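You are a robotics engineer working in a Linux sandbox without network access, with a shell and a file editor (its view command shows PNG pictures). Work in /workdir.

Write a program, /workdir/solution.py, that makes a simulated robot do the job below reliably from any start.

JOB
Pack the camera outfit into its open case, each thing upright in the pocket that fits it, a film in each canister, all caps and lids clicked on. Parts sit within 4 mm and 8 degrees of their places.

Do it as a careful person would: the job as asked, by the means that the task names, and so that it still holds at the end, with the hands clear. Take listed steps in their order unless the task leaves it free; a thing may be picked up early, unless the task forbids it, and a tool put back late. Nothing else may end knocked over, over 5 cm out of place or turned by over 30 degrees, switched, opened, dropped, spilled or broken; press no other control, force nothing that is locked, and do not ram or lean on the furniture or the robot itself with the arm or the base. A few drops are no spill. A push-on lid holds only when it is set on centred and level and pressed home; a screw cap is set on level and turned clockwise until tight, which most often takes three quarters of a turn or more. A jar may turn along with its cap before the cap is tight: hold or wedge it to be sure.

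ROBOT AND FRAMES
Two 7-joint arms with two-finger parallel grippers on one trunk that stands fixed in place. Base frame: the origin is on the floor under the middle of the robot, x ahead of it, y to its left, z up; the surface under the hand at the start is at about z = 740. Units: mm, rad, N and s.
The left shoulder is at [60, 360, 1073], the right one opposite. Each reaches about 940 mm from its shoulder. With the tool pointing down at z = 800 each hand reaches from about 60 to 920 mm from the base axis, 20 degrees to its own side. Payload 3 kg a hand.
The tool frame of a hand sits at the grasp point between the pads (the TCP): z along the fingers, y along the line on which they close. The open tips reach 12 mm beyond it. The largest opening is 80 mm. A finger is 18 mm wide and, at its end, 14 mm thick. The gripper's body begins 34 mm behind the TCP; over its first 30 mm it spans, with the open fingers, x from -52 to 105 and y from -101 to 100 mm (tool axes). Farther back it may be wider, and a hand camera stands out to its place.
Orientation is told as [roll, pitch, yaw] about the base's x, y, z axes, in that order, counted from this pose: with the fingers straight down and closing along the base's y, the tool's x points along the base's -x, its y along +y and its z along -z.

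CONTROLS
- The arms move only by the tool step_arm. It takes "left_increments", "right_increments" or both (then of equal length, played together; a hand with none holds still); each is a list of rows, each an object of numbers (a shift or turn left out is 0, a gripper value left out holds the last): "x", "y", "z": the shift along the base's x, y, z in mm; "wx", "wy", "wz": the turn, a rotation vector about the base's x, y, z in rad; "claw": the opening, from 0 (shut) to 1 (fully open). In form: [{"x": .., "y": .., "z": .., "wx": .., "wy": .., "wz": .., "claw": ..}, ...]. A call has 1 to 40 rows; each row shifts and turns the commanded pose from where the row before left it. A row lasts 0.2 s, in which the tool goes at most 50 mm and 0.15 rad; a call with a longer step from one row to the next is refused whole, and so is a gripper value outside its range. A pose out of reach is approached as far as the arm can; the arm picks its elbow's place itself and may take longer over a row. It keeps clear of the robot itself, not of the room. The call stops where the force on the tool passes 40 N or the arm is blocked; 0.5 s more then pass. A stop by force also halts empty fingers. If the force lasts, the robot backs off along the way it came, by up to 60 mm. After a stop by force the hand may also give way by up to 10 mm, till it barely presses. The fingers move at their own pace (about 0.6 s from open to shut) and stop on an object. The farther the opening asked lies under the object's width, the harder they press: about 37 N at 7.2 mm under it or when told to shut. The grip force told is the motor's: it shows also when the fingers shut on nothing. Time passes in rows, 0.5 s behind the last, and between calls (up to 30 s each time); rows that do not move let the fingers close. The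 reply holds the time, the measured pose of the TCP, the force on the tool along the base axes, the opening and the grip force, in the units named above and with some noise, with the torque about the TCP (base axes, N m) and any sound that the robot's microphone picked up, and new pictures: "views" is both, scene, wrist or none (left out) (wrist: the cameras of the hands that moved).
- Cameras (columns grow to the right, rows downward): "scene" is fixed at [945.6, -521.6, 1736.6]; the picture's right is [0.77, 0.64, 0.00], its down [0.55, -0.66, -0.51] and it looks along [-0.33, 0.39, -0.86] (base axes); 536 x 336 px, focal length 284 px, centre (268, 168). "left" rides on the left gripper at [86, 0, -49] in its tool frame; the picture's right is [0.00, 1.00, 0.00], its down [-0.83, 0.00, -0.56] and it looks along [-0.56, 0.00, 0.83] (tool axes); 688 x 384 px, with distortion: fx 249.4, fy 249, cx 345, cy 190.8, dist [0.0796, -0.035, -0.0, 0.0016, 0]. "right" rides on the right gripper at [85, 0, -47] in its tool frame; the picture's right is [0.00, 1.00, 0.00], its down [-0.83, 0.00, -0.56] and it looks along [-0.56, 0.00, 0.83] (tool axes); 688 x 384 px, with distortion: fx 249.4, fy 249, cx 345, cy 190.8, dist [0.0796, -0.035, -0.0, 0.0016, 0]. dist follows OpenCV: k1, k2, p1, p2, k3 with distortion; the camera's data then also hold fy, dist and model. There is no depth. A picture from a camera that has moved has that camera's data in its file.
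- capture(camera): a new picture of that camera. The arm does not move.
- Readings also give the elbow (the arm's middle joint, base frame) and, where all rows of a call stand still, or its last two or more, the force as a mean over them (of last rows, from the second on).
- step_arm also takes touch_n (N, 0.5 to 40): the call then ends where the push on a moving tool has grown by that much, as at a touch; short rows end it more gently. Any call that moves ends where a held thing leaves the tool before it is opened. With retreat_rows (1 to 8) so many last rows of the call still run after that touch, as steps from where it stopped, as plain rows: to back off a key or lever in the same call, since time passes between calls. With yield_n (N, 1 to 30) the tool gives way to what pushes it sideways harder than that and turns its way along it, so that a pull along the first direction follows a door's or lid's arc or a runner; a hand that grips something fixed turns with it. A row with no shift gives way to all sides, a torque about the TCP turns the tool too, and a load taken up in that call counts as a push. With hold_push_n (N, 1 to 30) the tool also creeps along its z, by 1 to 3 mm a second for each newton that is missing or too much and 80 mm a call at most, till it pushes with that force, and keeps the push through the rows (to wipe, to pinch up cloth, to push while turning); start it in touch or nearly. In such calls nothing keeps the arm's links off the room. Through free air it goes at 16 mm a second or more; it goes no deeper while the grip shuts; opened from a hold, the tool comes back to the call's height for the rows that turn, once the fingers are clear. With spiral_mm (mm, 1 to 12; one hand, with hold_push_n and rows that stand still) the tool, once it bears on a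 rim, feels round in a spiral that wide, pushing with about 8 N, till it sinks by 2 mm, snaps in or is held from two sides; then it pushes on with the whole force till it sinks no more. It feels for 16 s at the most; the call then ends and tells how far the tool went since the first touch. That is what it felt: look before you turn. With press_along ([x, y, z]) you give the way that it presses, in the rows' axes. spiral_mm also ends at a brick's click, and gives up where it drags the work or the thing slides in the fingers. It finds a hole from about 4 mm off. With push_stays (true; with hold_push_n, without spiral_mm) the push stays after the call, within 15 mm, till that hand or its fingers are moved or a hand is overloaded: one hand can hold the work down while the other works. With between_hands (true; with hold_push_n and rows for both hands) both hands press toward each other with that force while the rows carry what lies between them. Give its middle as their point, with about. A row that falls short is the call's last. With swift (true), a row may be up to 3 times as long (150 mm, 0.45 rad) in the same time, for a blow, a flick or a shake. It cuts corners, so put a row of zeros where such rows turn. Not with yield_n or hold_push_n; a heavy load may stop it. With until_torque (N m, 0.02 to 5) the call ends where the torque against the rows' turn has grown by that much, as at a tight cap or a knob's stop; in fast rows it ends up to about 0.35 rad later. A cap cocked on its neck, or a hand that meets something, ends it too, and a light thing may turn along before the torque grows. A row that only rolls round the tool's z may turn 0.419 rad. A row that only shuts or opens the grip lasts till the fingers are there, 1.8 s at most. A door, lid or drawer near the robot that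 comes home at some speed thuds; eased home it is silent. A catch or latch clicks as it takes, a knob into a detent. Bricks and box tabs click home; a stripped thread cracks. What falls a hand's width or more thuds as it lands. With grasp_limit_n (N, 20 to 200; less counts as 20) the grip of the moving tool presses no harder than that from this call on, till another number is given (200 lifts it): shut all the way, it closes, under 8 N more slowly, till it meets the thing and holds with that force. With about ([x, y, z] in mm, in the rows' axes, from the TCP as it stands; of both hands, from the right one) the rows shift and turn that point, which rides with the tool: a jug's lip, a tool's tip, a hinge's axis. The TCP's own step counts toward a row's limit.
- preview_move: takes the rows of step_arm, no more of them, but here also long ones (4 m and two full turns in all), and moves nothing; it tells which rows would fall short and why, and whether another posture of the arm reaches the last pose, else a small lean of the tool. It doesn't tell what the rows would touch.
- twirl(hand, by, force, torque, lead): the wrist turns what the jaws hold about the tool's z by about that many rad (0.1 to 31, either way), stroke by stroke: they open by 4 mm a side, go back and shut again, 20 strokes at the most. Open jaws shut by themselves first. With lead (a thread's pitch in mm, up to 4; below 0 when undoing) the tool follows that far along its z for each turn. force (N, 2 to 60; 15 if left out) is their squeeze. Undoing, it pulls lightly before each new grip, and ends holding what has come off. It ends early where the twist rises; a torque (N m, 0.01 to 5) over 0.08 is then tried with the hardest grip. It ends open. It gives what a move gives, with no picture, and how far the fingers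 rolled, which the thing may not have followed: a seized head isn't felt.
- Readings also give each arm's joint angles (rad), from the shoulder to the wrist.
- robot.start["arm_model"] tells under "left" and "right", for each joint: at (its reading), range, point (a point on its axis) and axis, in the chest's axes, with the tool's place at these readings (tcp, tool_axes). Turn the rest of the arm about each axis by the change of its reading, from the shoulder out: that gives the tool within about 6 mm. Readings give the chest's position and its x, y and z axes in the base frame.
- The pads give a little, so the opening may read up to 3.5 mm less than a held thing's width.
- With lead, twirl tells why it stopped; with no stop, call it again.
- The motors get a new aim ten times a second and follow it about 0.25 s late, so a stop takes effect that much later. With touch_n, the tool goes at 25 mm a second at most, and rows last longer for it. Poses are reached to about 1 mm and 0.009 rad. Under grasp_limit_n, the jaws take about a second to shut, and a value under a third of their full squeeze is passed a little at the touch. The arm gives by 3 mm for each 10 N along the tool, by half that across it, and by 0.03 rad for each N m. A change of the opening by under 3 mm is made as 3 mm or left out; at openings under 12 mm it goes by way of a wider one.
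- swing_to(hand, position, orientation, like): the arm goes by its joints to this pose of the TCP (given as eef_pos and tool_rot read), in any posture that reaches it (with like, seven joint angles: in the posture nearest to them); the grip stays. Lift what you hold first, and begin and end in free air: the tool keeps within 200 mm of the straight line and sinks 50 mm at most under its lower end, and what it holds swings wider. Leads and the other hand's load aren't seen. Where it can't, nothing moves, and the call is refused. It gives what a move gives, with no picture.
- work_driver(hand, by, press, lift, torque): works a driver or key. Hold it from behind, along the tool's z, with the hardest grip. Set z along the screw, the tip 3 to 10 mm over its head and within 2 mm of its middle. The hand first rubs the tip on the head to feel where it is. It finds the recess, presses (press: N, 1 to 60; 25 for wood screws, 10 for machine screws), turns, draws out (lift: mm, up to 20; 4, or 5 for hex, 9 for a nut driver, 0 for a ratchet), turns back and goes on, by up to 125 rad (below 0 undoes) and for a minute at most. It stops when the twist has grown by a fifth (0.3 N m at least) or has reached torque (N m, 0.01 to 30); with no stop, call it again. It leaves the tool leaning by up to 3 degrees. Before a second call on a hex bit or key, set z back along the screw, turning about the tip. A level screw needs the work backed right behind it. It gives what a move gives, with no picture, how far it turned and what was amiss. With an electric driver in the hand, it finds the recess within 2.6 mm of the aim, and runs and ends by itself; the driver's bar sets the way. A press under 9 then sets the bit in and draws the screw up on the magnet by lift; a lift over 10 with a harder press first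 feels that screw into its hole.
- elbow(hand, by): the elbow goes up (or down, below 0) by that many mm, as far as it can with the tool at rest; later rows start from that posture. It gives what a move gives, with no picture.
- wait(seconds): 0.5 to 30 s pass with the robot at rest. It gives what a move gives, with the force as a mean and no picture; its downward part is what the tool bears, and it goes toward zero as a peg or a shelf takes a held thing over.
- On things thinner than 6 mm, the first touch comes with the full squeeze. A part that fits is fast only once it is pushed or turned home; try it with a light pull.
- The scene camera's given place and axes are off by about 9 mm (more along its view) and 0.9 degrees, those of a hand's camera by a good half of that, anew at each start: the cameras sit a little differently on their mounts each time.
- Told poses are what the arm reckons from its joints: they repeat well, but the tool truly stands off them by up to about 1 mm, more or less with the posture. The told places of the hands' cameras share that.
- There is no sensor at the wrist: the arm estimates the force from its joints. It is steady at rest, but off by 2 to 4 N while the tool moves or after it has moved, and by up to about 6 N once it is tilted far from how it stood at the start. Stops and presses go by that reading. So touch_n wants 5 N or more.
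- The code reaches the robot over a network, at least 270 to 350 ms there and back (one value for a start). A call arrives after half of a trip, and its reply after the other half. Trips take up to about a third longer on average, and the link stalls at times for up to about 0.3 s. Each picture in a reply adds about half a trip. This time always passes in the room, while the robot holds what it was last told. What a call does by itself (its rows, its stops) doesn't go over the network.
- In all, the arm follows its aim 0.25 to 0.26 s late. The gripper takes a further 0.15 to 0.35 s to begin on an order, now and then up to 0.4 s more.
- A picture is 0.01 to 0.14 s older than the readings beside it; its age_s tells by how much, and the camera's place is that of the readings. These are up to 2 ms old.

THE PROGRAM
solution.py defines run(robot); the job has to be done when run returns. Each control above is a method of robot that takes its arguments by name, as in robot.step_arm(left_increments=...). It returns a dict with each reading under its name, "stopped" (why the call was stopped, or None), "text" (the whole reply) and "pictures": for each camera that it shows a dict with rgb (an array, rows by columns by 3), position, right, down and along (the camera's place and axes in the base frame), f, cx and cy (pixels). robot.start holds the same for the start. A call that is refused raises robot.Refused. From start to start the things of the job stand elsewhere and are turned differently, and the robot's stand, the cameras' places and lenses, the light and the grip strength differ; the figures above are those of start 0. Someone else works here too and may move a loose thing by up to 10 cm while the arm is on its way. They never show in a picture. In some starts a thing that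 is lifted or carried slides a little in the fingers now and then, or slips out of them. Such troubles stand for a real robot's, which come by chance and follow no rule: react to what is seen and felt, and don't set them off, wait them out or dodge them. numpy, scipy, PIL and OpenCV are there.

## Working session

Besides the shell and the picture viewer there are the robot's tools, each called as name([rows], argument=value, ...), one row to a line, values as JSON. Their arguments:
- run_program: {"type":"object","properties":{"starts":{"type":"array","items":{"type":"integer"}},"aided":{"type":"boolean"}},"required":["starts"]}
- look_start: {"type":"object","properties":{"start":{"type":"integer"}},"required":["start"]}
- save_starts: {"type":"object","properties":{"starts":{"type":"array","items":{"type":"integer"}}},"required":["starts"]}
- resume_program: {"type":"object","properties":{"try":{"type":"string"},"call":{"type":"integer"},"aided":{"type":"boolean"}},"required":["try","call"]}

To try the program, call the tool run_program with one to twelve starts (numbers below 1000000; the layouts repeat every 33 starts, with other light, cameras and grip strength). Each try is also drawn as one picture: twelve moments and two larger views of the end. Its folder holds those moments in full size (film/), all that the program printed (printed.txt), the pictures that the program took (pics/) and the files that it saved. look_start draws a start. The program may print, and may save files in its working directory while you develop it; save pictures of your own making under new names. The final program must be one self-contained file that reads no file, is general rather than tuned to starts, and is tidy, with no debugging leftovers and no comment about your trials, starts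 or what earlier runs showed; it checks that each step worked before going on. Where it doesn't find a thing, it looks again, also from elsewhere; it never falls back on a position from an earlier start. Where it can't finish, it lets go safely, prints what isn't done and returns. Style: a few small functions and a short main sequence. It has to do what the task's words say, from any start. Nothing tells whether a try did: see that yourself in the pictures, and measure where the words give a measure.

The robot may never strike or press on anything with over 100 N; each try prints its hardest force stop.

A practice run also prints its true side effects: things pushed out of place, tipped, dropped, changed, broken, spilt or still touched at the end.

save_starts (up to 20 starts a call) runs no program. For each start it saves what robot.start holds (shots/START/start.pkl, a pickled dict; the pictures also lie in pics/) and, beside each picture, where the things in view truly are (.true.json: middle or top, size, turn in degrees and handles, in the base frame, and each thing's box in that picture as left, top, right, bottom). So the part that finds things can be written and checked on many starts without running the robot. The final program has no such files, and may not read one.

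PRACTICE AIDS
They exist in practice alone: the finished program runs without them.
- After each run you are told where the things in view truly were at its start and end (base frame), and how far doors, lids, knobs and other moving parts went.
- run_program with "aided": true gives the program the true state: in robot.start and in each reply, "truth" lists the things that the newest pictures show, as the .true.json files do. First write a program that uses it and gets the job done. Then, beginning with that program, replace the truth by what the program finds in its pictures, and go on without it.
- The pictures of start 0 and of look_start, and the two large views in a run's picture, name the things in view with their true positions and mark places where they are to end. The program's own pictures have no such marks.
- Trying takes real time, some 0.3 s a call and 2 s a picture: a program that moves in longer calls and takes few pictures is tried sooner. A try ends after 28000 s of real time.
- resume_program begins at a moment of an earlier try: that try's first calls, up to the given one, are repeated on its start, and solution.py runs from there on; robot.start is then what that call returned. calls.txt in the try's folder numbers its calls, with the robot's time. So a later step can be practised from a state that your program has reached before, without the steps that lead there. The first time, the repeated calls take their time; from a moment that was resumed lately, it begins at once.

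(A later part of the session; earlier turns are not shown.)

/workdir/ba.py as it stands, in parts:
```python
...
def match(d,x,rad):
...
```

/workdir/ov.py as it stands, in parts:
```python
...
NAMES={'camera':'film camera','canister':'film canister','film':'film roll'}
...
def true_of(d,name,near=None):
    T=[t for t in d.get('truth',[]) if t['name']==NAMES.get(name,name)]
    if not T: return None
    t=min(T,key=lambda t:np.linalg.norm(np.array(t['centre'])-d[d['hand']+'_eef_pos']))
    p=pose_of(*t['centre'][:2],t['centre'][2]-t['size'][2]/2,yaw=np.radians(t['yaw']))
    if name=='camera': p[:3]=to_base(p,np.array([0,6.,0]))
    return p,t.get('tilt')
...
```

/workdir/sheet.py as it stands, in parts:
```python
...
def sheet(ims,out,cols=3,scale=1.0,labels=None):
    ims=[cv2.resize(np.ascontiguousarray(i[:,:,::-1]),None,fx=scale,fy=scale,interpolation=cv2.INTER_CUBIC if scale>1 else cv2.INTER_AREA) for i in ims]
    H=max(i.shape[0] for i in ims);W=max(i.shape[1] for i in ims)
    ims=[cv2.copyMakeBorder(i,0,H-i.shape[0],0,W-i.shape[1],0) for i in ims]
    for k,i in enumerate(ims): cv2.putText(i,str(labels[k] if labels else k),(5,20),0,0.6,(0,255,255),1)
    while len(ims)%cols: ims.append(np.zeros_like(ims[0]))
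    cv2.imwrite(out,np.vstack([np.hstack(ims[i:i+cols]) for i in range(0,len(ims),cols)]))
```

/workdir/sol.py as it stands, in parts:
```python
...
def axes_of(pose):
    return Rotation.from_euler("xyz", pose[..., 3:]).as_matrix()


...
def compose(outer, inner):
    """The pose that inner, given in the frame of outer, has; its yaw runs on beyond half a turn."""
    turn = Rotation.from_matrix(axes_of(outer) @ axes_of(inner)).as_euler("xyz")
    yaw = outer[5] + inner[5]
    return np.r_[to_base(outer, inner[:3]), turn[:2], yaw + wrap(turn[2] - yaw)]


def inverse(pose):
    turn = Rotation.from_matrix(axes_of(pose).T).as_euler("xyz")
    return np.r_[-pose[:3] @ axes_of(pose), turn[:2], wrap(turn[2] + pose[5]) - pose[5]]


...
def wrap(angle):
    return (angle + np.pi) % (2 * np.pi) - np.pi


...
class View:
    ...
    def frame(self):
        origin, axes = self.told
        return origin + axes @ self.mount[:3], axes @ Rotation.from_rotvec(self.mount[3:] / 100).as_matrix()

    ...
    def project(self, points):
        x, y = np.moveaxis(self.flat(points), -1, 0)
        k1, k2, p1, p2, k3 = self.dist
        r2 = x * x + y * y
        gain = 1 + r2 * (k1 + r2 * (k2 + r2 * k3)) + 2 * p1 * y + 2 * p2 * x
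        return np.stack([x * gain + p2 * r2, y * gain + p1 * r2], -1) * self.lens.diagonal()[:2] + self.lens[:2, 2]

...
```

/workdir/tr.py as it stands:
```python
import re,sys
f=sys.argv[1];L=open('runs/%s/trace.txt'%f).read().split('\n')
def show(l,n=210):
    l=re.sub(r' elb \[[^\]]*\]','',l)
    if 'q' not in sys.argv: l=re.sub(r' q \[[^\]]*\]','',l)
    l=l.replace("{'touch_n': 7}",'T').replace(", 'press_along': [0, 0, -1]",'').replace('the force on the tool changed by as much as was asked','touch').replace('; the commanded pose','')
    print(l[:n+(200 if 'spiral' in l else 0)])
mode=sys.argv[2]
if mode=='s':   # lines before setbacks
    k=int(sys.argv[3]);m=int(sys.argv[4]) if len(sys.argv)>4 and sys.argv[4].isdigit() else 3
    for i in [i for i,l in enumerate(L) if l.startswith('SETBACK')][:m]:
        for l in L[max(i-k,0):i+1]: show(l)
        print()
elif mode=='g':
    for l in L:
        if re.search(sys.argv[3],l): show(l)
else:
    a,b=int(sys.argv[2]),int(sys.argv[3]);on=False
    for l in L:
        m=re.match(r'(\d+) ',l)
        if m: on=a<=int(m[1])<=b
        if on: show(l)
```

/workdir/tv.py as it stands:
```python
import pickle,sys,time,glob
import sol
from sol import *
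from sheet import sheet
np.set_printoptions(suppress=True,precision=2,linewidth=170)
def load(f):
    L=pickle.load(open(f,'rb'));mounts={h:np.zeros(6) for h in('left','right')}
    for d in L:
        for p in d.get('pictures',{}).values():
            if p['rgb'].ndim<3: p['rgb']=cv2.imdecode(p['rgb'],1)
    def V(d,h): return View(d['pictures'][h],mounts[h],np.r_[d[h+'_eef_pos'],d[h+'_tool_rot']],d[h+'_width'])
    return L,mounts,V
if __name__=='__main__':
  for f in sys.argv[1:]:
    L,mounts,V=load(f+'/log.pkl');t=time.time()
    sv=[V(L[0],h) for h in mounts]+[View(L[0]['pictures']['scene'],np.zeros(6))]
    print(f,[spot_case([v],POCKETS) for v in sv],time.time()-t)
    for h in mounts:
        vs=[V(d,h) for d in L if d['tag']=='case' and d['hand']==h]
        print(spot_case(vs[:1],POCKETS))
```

View /workdir/view/a.png

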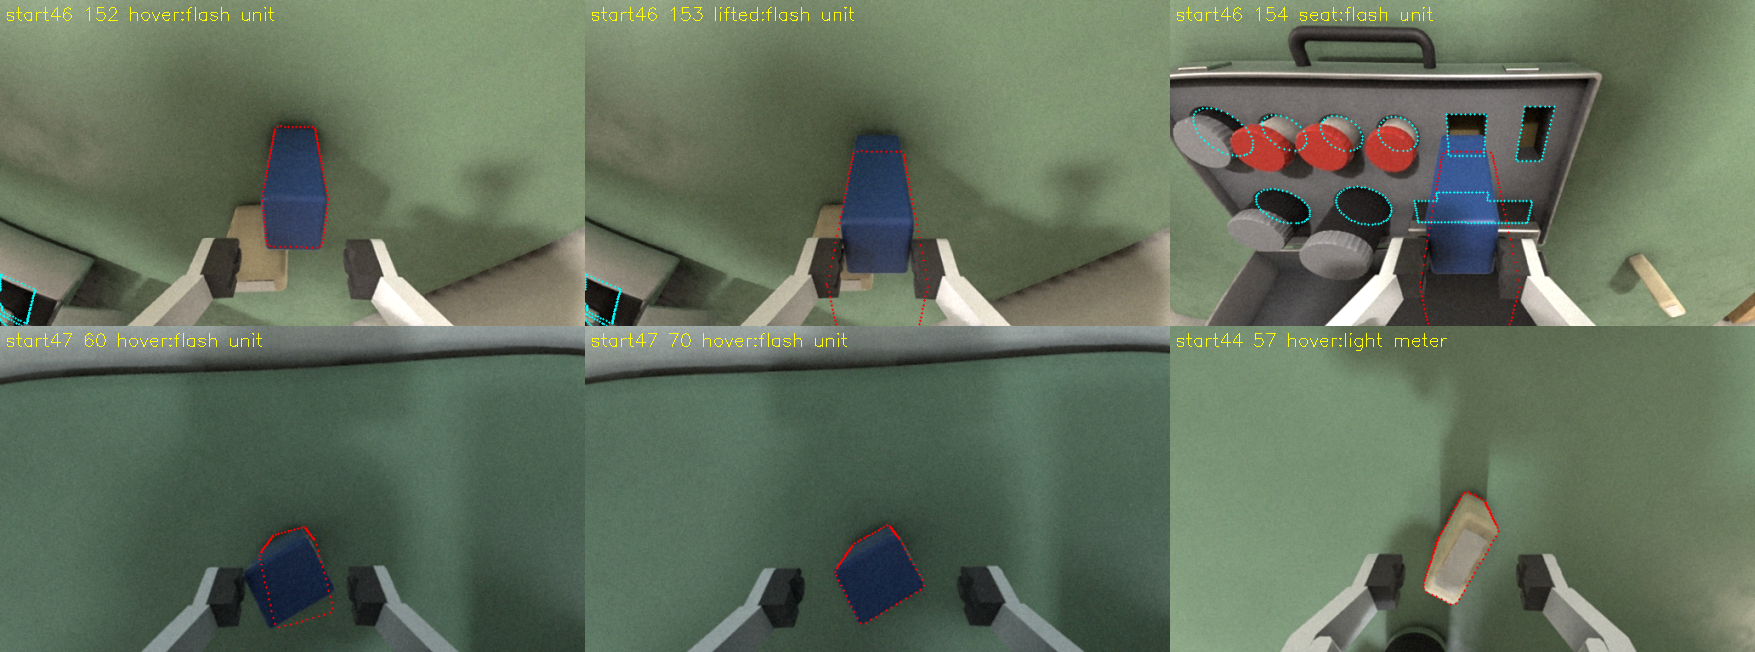

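```bash
cd /workdir && cat > ts.py <<'E'
from ov import *
import re,glob
for f in sorted(sum([glob.glob('runs/%s*/log.pkl'%a) for a in sys.argv[1:]],[])):
    L=pickle.load(open(f,'rb'));n=0;ev=[]
    for i,d in enumerate(L):
        e=d.get('extra',{})
        if not d['tag'].startswith(('lifted','seat')) or d['hand'] not in e['holds'] or d[d['hand']+'_width']<15: continue
        nme,h=e['holds'][d['hand']];tool=np.r_[d[d['hand']+'_eef_pos'],d[d['hand']+'_tool_rot']];bel=compose(tool,inverse(h));t=true_of(d,nme)
        if t is None: continue
        err=(t[0][:3]-bel[:3])@axes_of(tool*[0,0,0,0,0,1])
        if np.linalg.norm(err)>45: continue
        n+=1
        if np.linalg.norm(err)>3 or (t[1] or 0)>3: ev.append('%d %s %s tilt %s'%(i,d['tag'],err.round(0),t[1]))
    print(f[5:-8],n,ev)
E
python ts.py 013 014 016 | cut -c1-700; for r in 42 50; do python tr.py 016_start$r s 5 5 | grep -B5 slipped | cut -c1-150; done
```

```text
013_start8 43 []
014_start12 25 []
014_start18 42 ['76 lifted:film [-3. -0. -0.] tilt 1', '152 lifted:camera [-4. -0.  0.] tilt 0', '153 seat:camera [-3.  0. -0.] tilt 0', '154 seat:camera [-4.  0.  0.] tilt 0']
014_start19 52 ['109 seat:canister lid [-3.  1. -1.] tilt 0', '110 seat:canister lid [-3.  1.  0.] tilt 0']
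014_start23 6 []
014_start4 54 []
016_start35 0 []
016_start36 59 []
016_start38 5 []
016_start39 54 ['44 lifted:film [-3.  0.  0.] tilt 0']
016_start42 53 ['71 seat:film [-1.  2. -3.] tilt 0']
016_start43 53 []
016_start44 4 []
016_start46 49 ['153 lifted:flash unit [  3.  -1. -27.] tilt 1', '154 seat:flash unit [  1.  -2. -27.] tilt 0']
016_start47 5 []
016_start49 55 []
016_start50 52 []
seen [-0.548  2.318  0.     0.     0.     0.   ] 0.78
432 926.4 l 1   [755.0, 397.8, 822.9] [0.004, 0.002, -0.398] F [-0.1, 0.2, 1.7] w 61.3  
433 929.7 l 11 T  [754.8, 397.9, 783.1] [0.004, 0.004, -0.398] F [-0.4, -0.7, 2.2] w 61.3  
434 931.9 l 1  claw [754.9, 397.8, 783.3] [0.0, 0.0, -0.398] F [0.2, -1.5, 1.6] w 43.8  
435 933.7 l 4   [755.2, 397.3, 823.5] [0.0, -0.003, -0.398] F [0.0, -0.3, -1.2] w 33.8 stopped in row 4 (left hand): the held thing left the tool is n
SETBACK the short lens slipped out of the fingers
176 418.7 l 1  claw [707.2, 254.5, 802.6] [0.0, 0.0, -2.381] F [1.0, 0.4, 2.0] w 46.0  ['stops so far: 1, the hardest at 40 N']
177 420.6 l 4   [707.2, 254.9, 842.4] [0.0, -0.002, -2.381] F [0.1, 0.8, -4.2] w 46.0  ['stops so far: 1, the hardest at 40 N']
178 capture left log 64 lifted:camera
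held [-0.356 -0.402  0.001 -0.    -0.    -0.011] 0.52
179 424.1 l 8   [699.8, 280.5, 843.6] [0.003, 0.002, -2.986] F [-0.4, -0.1, 0.3] w 26.2 stopped in row 8 (left hand): the held thing left the tool is 
SETBACK the camera slipped out of the fingers
--
seen [ 0.048 -0.064  0.     0.     0.     0.   ] 0.82
536 1213.3 l 1   [697.8, 409.9, 847.6] [-0.003, 0.002, -0.398] F [-0.2, 0.9, 1.4] w 73.7  ['stops so far: 1, the hardest at 40 N']
537 1216.5 l 10 T  [697.7, 410.1, 807.6] [-0.005, 0.002, -0.398] F [0.9, 2.2, 1.8] w 73.7  ['stops so far: 1, the hardest at 40 N']
538 1218.5 l 1  claw [697.8, 409.9, 807.9] [-0.003, 0.002, -0.398] F [1.1, 1.9, 1.8] w 58.1  ['stops so far: 1, the hardest at 40 N']
539 1221.1 l 5   [697.6, 410.4, 847.5] [-0.001, 0.0, -0.398] F [-0.1, 1.7, 0.5] w 6.1 stopped in row 5 (left hand): the held thing left the tool is no
SETBACK the long lens slipped out of the fingers
```

```bash
cd /workdir && python tr.py 016_start36 s 7 2 q | cut -c1-250 | grep -v "^[0-9]* capture"; python tr.py 016_start50 s 7 1 q| cut -c1-250; grep -E "^17[2-7] " runs/016_start44/trace.txt | sed 's/F \[.*w [0-9.]*//' | cut -c1-330
```

```text
ASIDE canister lid [ 535. -351.] [ 540. -396.] right 0.0 6.0
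88 197.2 r 1  claw [560.1, -349.2, 1024.0] [-0.004, 0.302, 3.101] F [-0.3, -0.4, 0.6] w 54.9 q [-0.38, -0.22, 0.41, 2.52, 0.13, 0.52, -3.17]  
89 202.0 r 18   [534.8, -350.6, 792.4] [-0.003, -0.004, 0.599] F [-0.8, 0.4, 0.6] w 54.9 q [-0.36, 0.39, 0.32, 2.45, -0.38, 0.34, -0.3]  
seen [-0.121 -0.187  0.     0.     0.     0.   ] 0.8
91 204.1 r 1   [534.8, -350.7, 792.4] [-0.003, -0.002, 0.602] F [-0.8, 0.4, 0.8] w 54.9 q [-0.36, 0.39, 0.32, 2.45, -0.38, 0.34, -0.31]  
92 207.5 r 10 T  [534.6, -351.3, 752.5] [-0.001, -0.002, 0.602] F [0.3, 0.8, 1.2] w 54.9 q [-0.29, 0.5, 0.23, 2.41, -0.45, 0.26, -0.25] stopped in row 10 (right hand): touch now  
SETBACK the hand met something on its way to the canister lid

555 1223.4 r 1   [700.7, -141.3, 830.6] [0.0, -0.002, 0.595] F [-0.7, -1.1, 1.2] w 50.8 q [0.28, 0.7, 0.06, 1.69, -0.05, 0.75, -0.23]  ['stops so far: 2, the hardest at 50 N']
settled [ 0.293 -0.172 13.963  0.    -0.002 -0.002]
556 1225.5 r 5 T  [701.3, -141.1, 825.0] [0.0, -0.002, 0.595] F [-0.5, 0.1, 1.0] w 50.8 q [0.28, 0.71, 0.06, 1.69, -0.06, 0.74, -0.23] stopped in row 5 (right hand): touch now l ['stops so far: 2, the hardest a
lowered [ 0.893  0.028  8.363  0.    -0.002 -0.002]
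557 1228.9 r 12 {'hold_push_n': 30}  [701.9, -139.8, 817.5] [-0.002, -0.011, 0.597] F [-9.1, -1.6, 28.3] w 50.8 q [0.28, 0.73, 0.06, 1.68, -0.06, 0.72, -0.23]  ['stops so far: 2, the hardest at 50 N']
558 1236.1 r 12 {'hold_push_n': 30, 'spiral_mm': 3}  [698.8, -141.1, 816.6] [0.0, -0.012, 0.599] F [0.3, -0.6, -0.2] w 50.4 q [0.27, 0.72, 0.06, 1.7, -0.06, 0.71, -0.23] stopped in row 12 (right hand): it sank and bears again, or is held from two sid
seated False [-1.607  0.028 -0.037  0.    -0.012  0.002]
SETBACK the medium lens cap did not go home

ASIDE canister lid [ 569. -264.] [ 420. -396.] right 0.0 6.0
67 157.9 r 1  claw [560.1, -348.6, 1023.7] [-0.003, 0.3, 3.095] F [1.3, 2.6, -0.1] w 55.1 q [-0.5, -0.23, 0.54, 2.52, 0.19, 0.52, -3.2]  
68 162.9 r 18   [569.6, -263.9, 791.9] [-0.002, 0.002, 0.595] F [-1.3, 1.7, 1.0] w 55.1 q [-0.29, 0.49, 0.42, 2.29, -0.48, 0.44, -0.07]  
69 capture right log 33 hover:canister lid
seen [-0.1   -0.428  0.     0.     0.     0.   ] 0.82
70 166.0 r 1   [569.4, -263.9, 792.1] [-0.002, 0.002, 0.6] F [-1.2, 0.6, 0.3] w 55.1 q [-0.29, 0.49, 0.43, 2.29, -0.48, 0.44, -0.07]  
71 169.4 r 10 T  [569.1, -264.2, 752.5] [-0.002, 0.002, 0.6] F [-2.4, -0.8, 7.1] w 55.1 q [-0.23, 0.59, 0.35, 2.26, -0.55, 0.37, -0.02] stopped in row 10 (right hand): the force on the tool passed its limit at 
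SETBACK the hand met something on its way to the canister lid

172 385.7 l 1 {'hand': 'left', 'by': 200}  [803.7, 420.3, 850.5] [-0.002, 0.157, -0.401]  q [-2.82, -1.13, 2.43, 1.04, 0.58, 1.31, -0.69] elb [373.0, 311.0, 1151.0]  
173 390.6 l 20   [931.5, 376.2, 881.0] [-0.002, 0.455, 3.117]  q [-2.82, -1.29, 2.38, 0.83, 0.94, 0.8, -3.5] elb [382.0, 312.0, 1102.0]  
174 392.1 l 2   [931.7, 375.8, 836.4] [0.0, 0.454, 3.122]  q [-2.84, -1.38, 2.4, 0.76, 0.96, 0.76, -3.48] elb [384.0, 320.0, 1072.0]  
175 capture left log 57 hover:light meter
176 394.1 l 1   [931.6, 376.0, 835.0] [0.0, 0.452, 3.123]  q [-2.85, -1.39, 2.4, 0.76, 0.96, 0.76, -3.48] elb [384.0, 320.0, 1072.0]  
177 397.5 l 11 {'touch_n': 7}  [936.2, 374.0, 809.3] [0.009, 0.469, 3.128] t ['the left forearm leant on something, up to 43 N', 'hardest press of base, trunk or arm so far: 43 N', 'stops so far: 1']
```

```bash
cd /workdir && python - <<'E'
import re,glob,numpy as np
res={}
for f in sorted(glob.glob('runs/01[46]*/trace.txt')):
    if '014_start0' in f: continue
    L=open(f).read().split('\n');name=''
    q={'l':[],'r':[]}
    for i,l in enumerate(L):
        m=re.match(r'\d+ [\d.]+ ([lr]) .* q \[([^\]]*)\]',l)
        if m: q[m[1]].append(eval(m[2]))
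        if l.startswith('PACK'): name=re.match(r'PACK ([a-z ]*) \[',l)[1]
        if l.startswith('lowered'):
            z=float(l[l.index('[')+1:-1].split()[2]);k=1
            while not L[i+k].startswith(('seated','SETB')): k+=1
            key='lid' if 'lid' in name else 'cap' if 'cap' in name else 'lens' if 'lens' in name else name
            res.setdefault(key,[]).append('%.0f%s'%(z,'' if k==1 else '+'*(k-1))+('F' if 'False' in L[i+k] else ''))
        if 'passed its limit' in l and '016' in f: print(f[5:16],re.sub(r' q \[.*elb \[[^\]]*\]','',l)[:150])
    print(f[5:16],'q1 range',[(np.min(q[h],0)[0],np.max(q[h],0)[0]) for h in 'lr'].__repr__().replace('np.float64',''))
for k,v in res.items(): print(k,' '.join(v))
E
grep -E "^[0-9]+ [0-9.]+ l " runs/016_start44/trace.txt | sed -E 's/F \[.*w [0-9.]*//; s/elb.*//' | awk '{print}' | grep -v claw | awk -F'q \\[' '{split($2,a,","); d=a[1]-p; p=a[1]; if (d>0.3||d<-0.3) print}' | head -12 | cut -c1-170
```

```text
014_start12 q1 range [((-1.14), (0.56)), ((-1.25), (1.0))]
014_start18 q1 range [((-2.86), (0.52)), ((-0.92), (0.73))]
014_start19 q1 range [((-1.32), (0.43)), ((-0.84), (0.8))]
014_start23 q1 range [((-1.17), (0.76)), ((-0.91), (0.82))]
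014_start4/ q1 range [((-1.12), (0.84)), ((-0.44), (0.72))]
016_start35 q1 range [((-1.14), (0.5)), ((-1.0), (0.68))]
016_start36 165 387.1 r 14 {'touch_n': 7}  [444.6, 227.7, 782.2] [0.0, 0.0, 1.403] F [-0.7, -0.7, 0.3] w 43.8 stopped in row 13 (right hand): the force on the too
016_start36 339 776.7 r 12 {'hold_push_n': 30, 'press_along': [0, 0, -1]}  [608.4, -97.9, 811.2] [-0.006, 0.0, 0.996] F [-0.5, 0.0, 2.6] w 37.8 stopped in row 12 
016_start36 q1 range [((-1.13), (0.96)), ((-1.01), (0.72))]
016_start38 q1 range [((-1.14), (0.92)), ((-0.44), (0.8))]
016_start39 q1 range [((-1.01), (0.85)), ((-1.19), (0.62))]
016_start42 q1 range [((-1.08), (0.59)), ((-1.15), (0.85))]
016_start43 q1 range [((-1.15), (0.74)), ((-0.9), (0.78))]
016_start44 q1 range [((-2.88), (0.38)), ((-0.9), (0.75))]
016_start46 q1 range [((-1.36), (0.53)), ((-1.01), (0.68))]
016_start47 q1 range [((-1.0), (2.86)), ((-0.53), (0.99))]
016_start49 q1 range [((-1.07), (0.84)), ((-1.06), (0.72))]
016_start50 71 169.4 r 10 {'touch_n': 7}  [569.1, -264.2, 752.5] [-0.002, 0.002, 0.6] F [-2.4, -0.8, 7.1] w 55.1 stopped in row 10 (right hand): the force on the 
016_start50 q1 range [((-1.12), (1.02)), ((-0.63), (0.8))]
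016_start55 q1 range [((-1.05), (0.63)), ((-0.51), (0.55))]
canister 23+ 0 0 19+ -0 -0 -2 -1 -2 0 1 0 -0 -0 0 -1 -1 -0 -2 -0 0 25+ 0 0 -3 -0 0 -2 0 0 -1 -1 -0
film -2 -3 -3 -3 -2 -3 -1 -3 -4 -3 -2 -2 -3 -3 -1 -3 -4 -3 28+ -3 -3 25+ -3 -2 26+ -3 -2 -1 -3 -3 -2 -3 -3
lid 5+ 6+ 6++F 6++F 6++F 6++F 6++F 3+ 1+ 6++ 4+ 3+ 4++ 1+ 6+ 2+ 6+ 5+ 10++ 1+ 0+ 1+ 3+ 1+ 1+ 3+ 6++ 2+ 3+ 6+ 1+ 3++ 1+ 1+ 2+ 5+ 6+
lens -0 -0 0 -0 -1 0 -0 -1 -0 0 2 0 0 -0 -0 -0 -0 -0 -1 1 -1 -1 -1 -1 0 -1 -0 1 -0 -0
cap 6+ 1+ 2+ 2+ 0+ 8+ 1+ -0+ 4++F 1+ 2+ 8++F 8+ 7+ 7+ -0+ 1+ 1+ 1+ -0 1+ 0+ 1+ 1+ -1+ 0+ 2+ 6+ 1+ 1+ 1+ 1+
camera 26+F 28+F -0 -0 28+ -0 29+ -0 0 -0
flash unit -0 -0 0 -0 -0 0 -0
light meter -1 28+ 0 -0 0 -1 -0
12 18.9 l 16   [626.0, 136.4, 899.9] [0.003, 0.002, -1.102]  q [0.06, 0.42, 0.33, 1.99, -0.2, 0.76, -0.59] 
24 39.6 l 12   [750.6, 479.3, 1024.6] [-0.004, 0.3, -1.6]  q [-0.24, 0.5, 0.17, 1.52, -0.42, 1.14, -1.51] 
28 45.9 l 7   [899.3, 219.8, 1024.2] [-0.002, 0.599, 2.983]  q [-0.19, 0.86, 0.53, 1.22, -0.61, 0.59, -2.83] 
32 51.6 l 10   [559.6, 348.9, 1023.9] [0.007, 0.3, -3.095]  q [-0.57, -0.24, 0.61, 2.52, 0.24, 0.53, -3.24] 
34 57.5 l 23   [490.6, 588.5, 1028.6] [0.002, 0.0, 0.001]  q [-1.3, -0.18, 0.8, 2.33, 0.16, 0.94, -0.61] 
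116 250.6 l 9   [419.9, 233.2, 868.3] [0.002, 0.002, -0.002]  q [-0.98, -0.28, 1.44, 2.75, 0.6, 0.5, -0.09] 
118 254.7 l 8   [387.3, 193.0, 820.4] [0.005, 0.002, -1.003]  q [-1.63, -0.16, 2.22, 2.8, 0.47, 0.27, -0.86] 
123 265.2 l 5   [386.9, 193.5, 821.0] [0.005, 0.002, -1.0]  q [-1.56, -0.17, 2.16, 2.8, 0.52, 0.28, -0.9] 
125 270.2 l 14   [541.1, 418.7, 819.6] [0.005, 0.0, -0.4]  q [-2.28, -0.52, 2.25, 2.39, 0.82, 0.56, -1.09] 
126 273.7 l 13 {'touch_n': 7}  [540.8, 418.7, 780.3] [0.005, 0.0, -0.401] l 
128 277.2 l 4   [540.6, 418.6, 819.6] [-0.003, 0.002, -0.402]  q [-2.26, -0.53, 2.23, 2.39, 0.83, 0.57, -1.1] 
131 281.7 l 1 {'hand': 'left', 'by': 200}  [541.0, 419.7, 820.1] [-0.002, 0.004, -0.4]  q [-2.81, -0.34, 2.74, 2.43, 0.32, 0.42, -0.75] 
```

```bash
cd /workdir && cat > tc.py <<'E'
from ov import *
out=[];lab=[]
for name,n in (('flash unit',10),('light meter',8),('film',3),('medium lens',3)):
    c=[]
    for r in ('016_start39','016_start43','016_start49','016_start36','016_start38','016_start46'):
        L,m,V=load('runs/%s/log.pkl'%r)
        T=[t for t in L[0]['truth'] if t['name']==NAMES.get(name,name)]
        if not T: continue
        t=T[0];P=np.array(t['centre'])
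        for d in L[1:33]:
            v=V(d,d['hand']);o,ax=v.frame();p=v.project(P[None])[0];D=np.linalg.norm(o-P)
            if 50<p[0]<638 and 50<p[1]<300 and D<330 and (P-o)@ax[:,2]>0:
                az=wrap(np.arctan2(*(o-P)[1::-1])-np.radians(t['yaw']));el=np.arcsin((o-P)[2]/D);h=int(min(50,55*249/((P-o)@ax[:,2])))
                if el<1.0: c.append((az,D,cv2.resize(d['pictures'][d['hand']]['rgb'][int(p[1])-h:int(p[1])+h,int(p[0])-h:int(p[0])+h],(170,170),interpolation=cv2.INTER_CUBIC)))
    for a in np.linspace(-np.pi,np.pi,n,endpoint=False):
        b=min(c,key=lambda x:abs(wrap(x[0]-a))+x[1]/600);out.append(np.clip(b[2]*1.4,0,255).astype(np.uint8));lab.append('%.1f'%b[0])
sheet(out,'view/a.png',8,1.0,lab)
E
python tc.py
```

```text
Traceback (most recent call last):
  File "/workdir/tc.py", line 16, in <module>
    b=min(c,key=lambda x:abs(wrap(x[0]-a))+x[1]/600);out.append(np.clip(b[2]*1.4,0,255).astype(np.uint8));lab.append('%.1f'%b[0])
ValueError: min() iterable argument is empty
```

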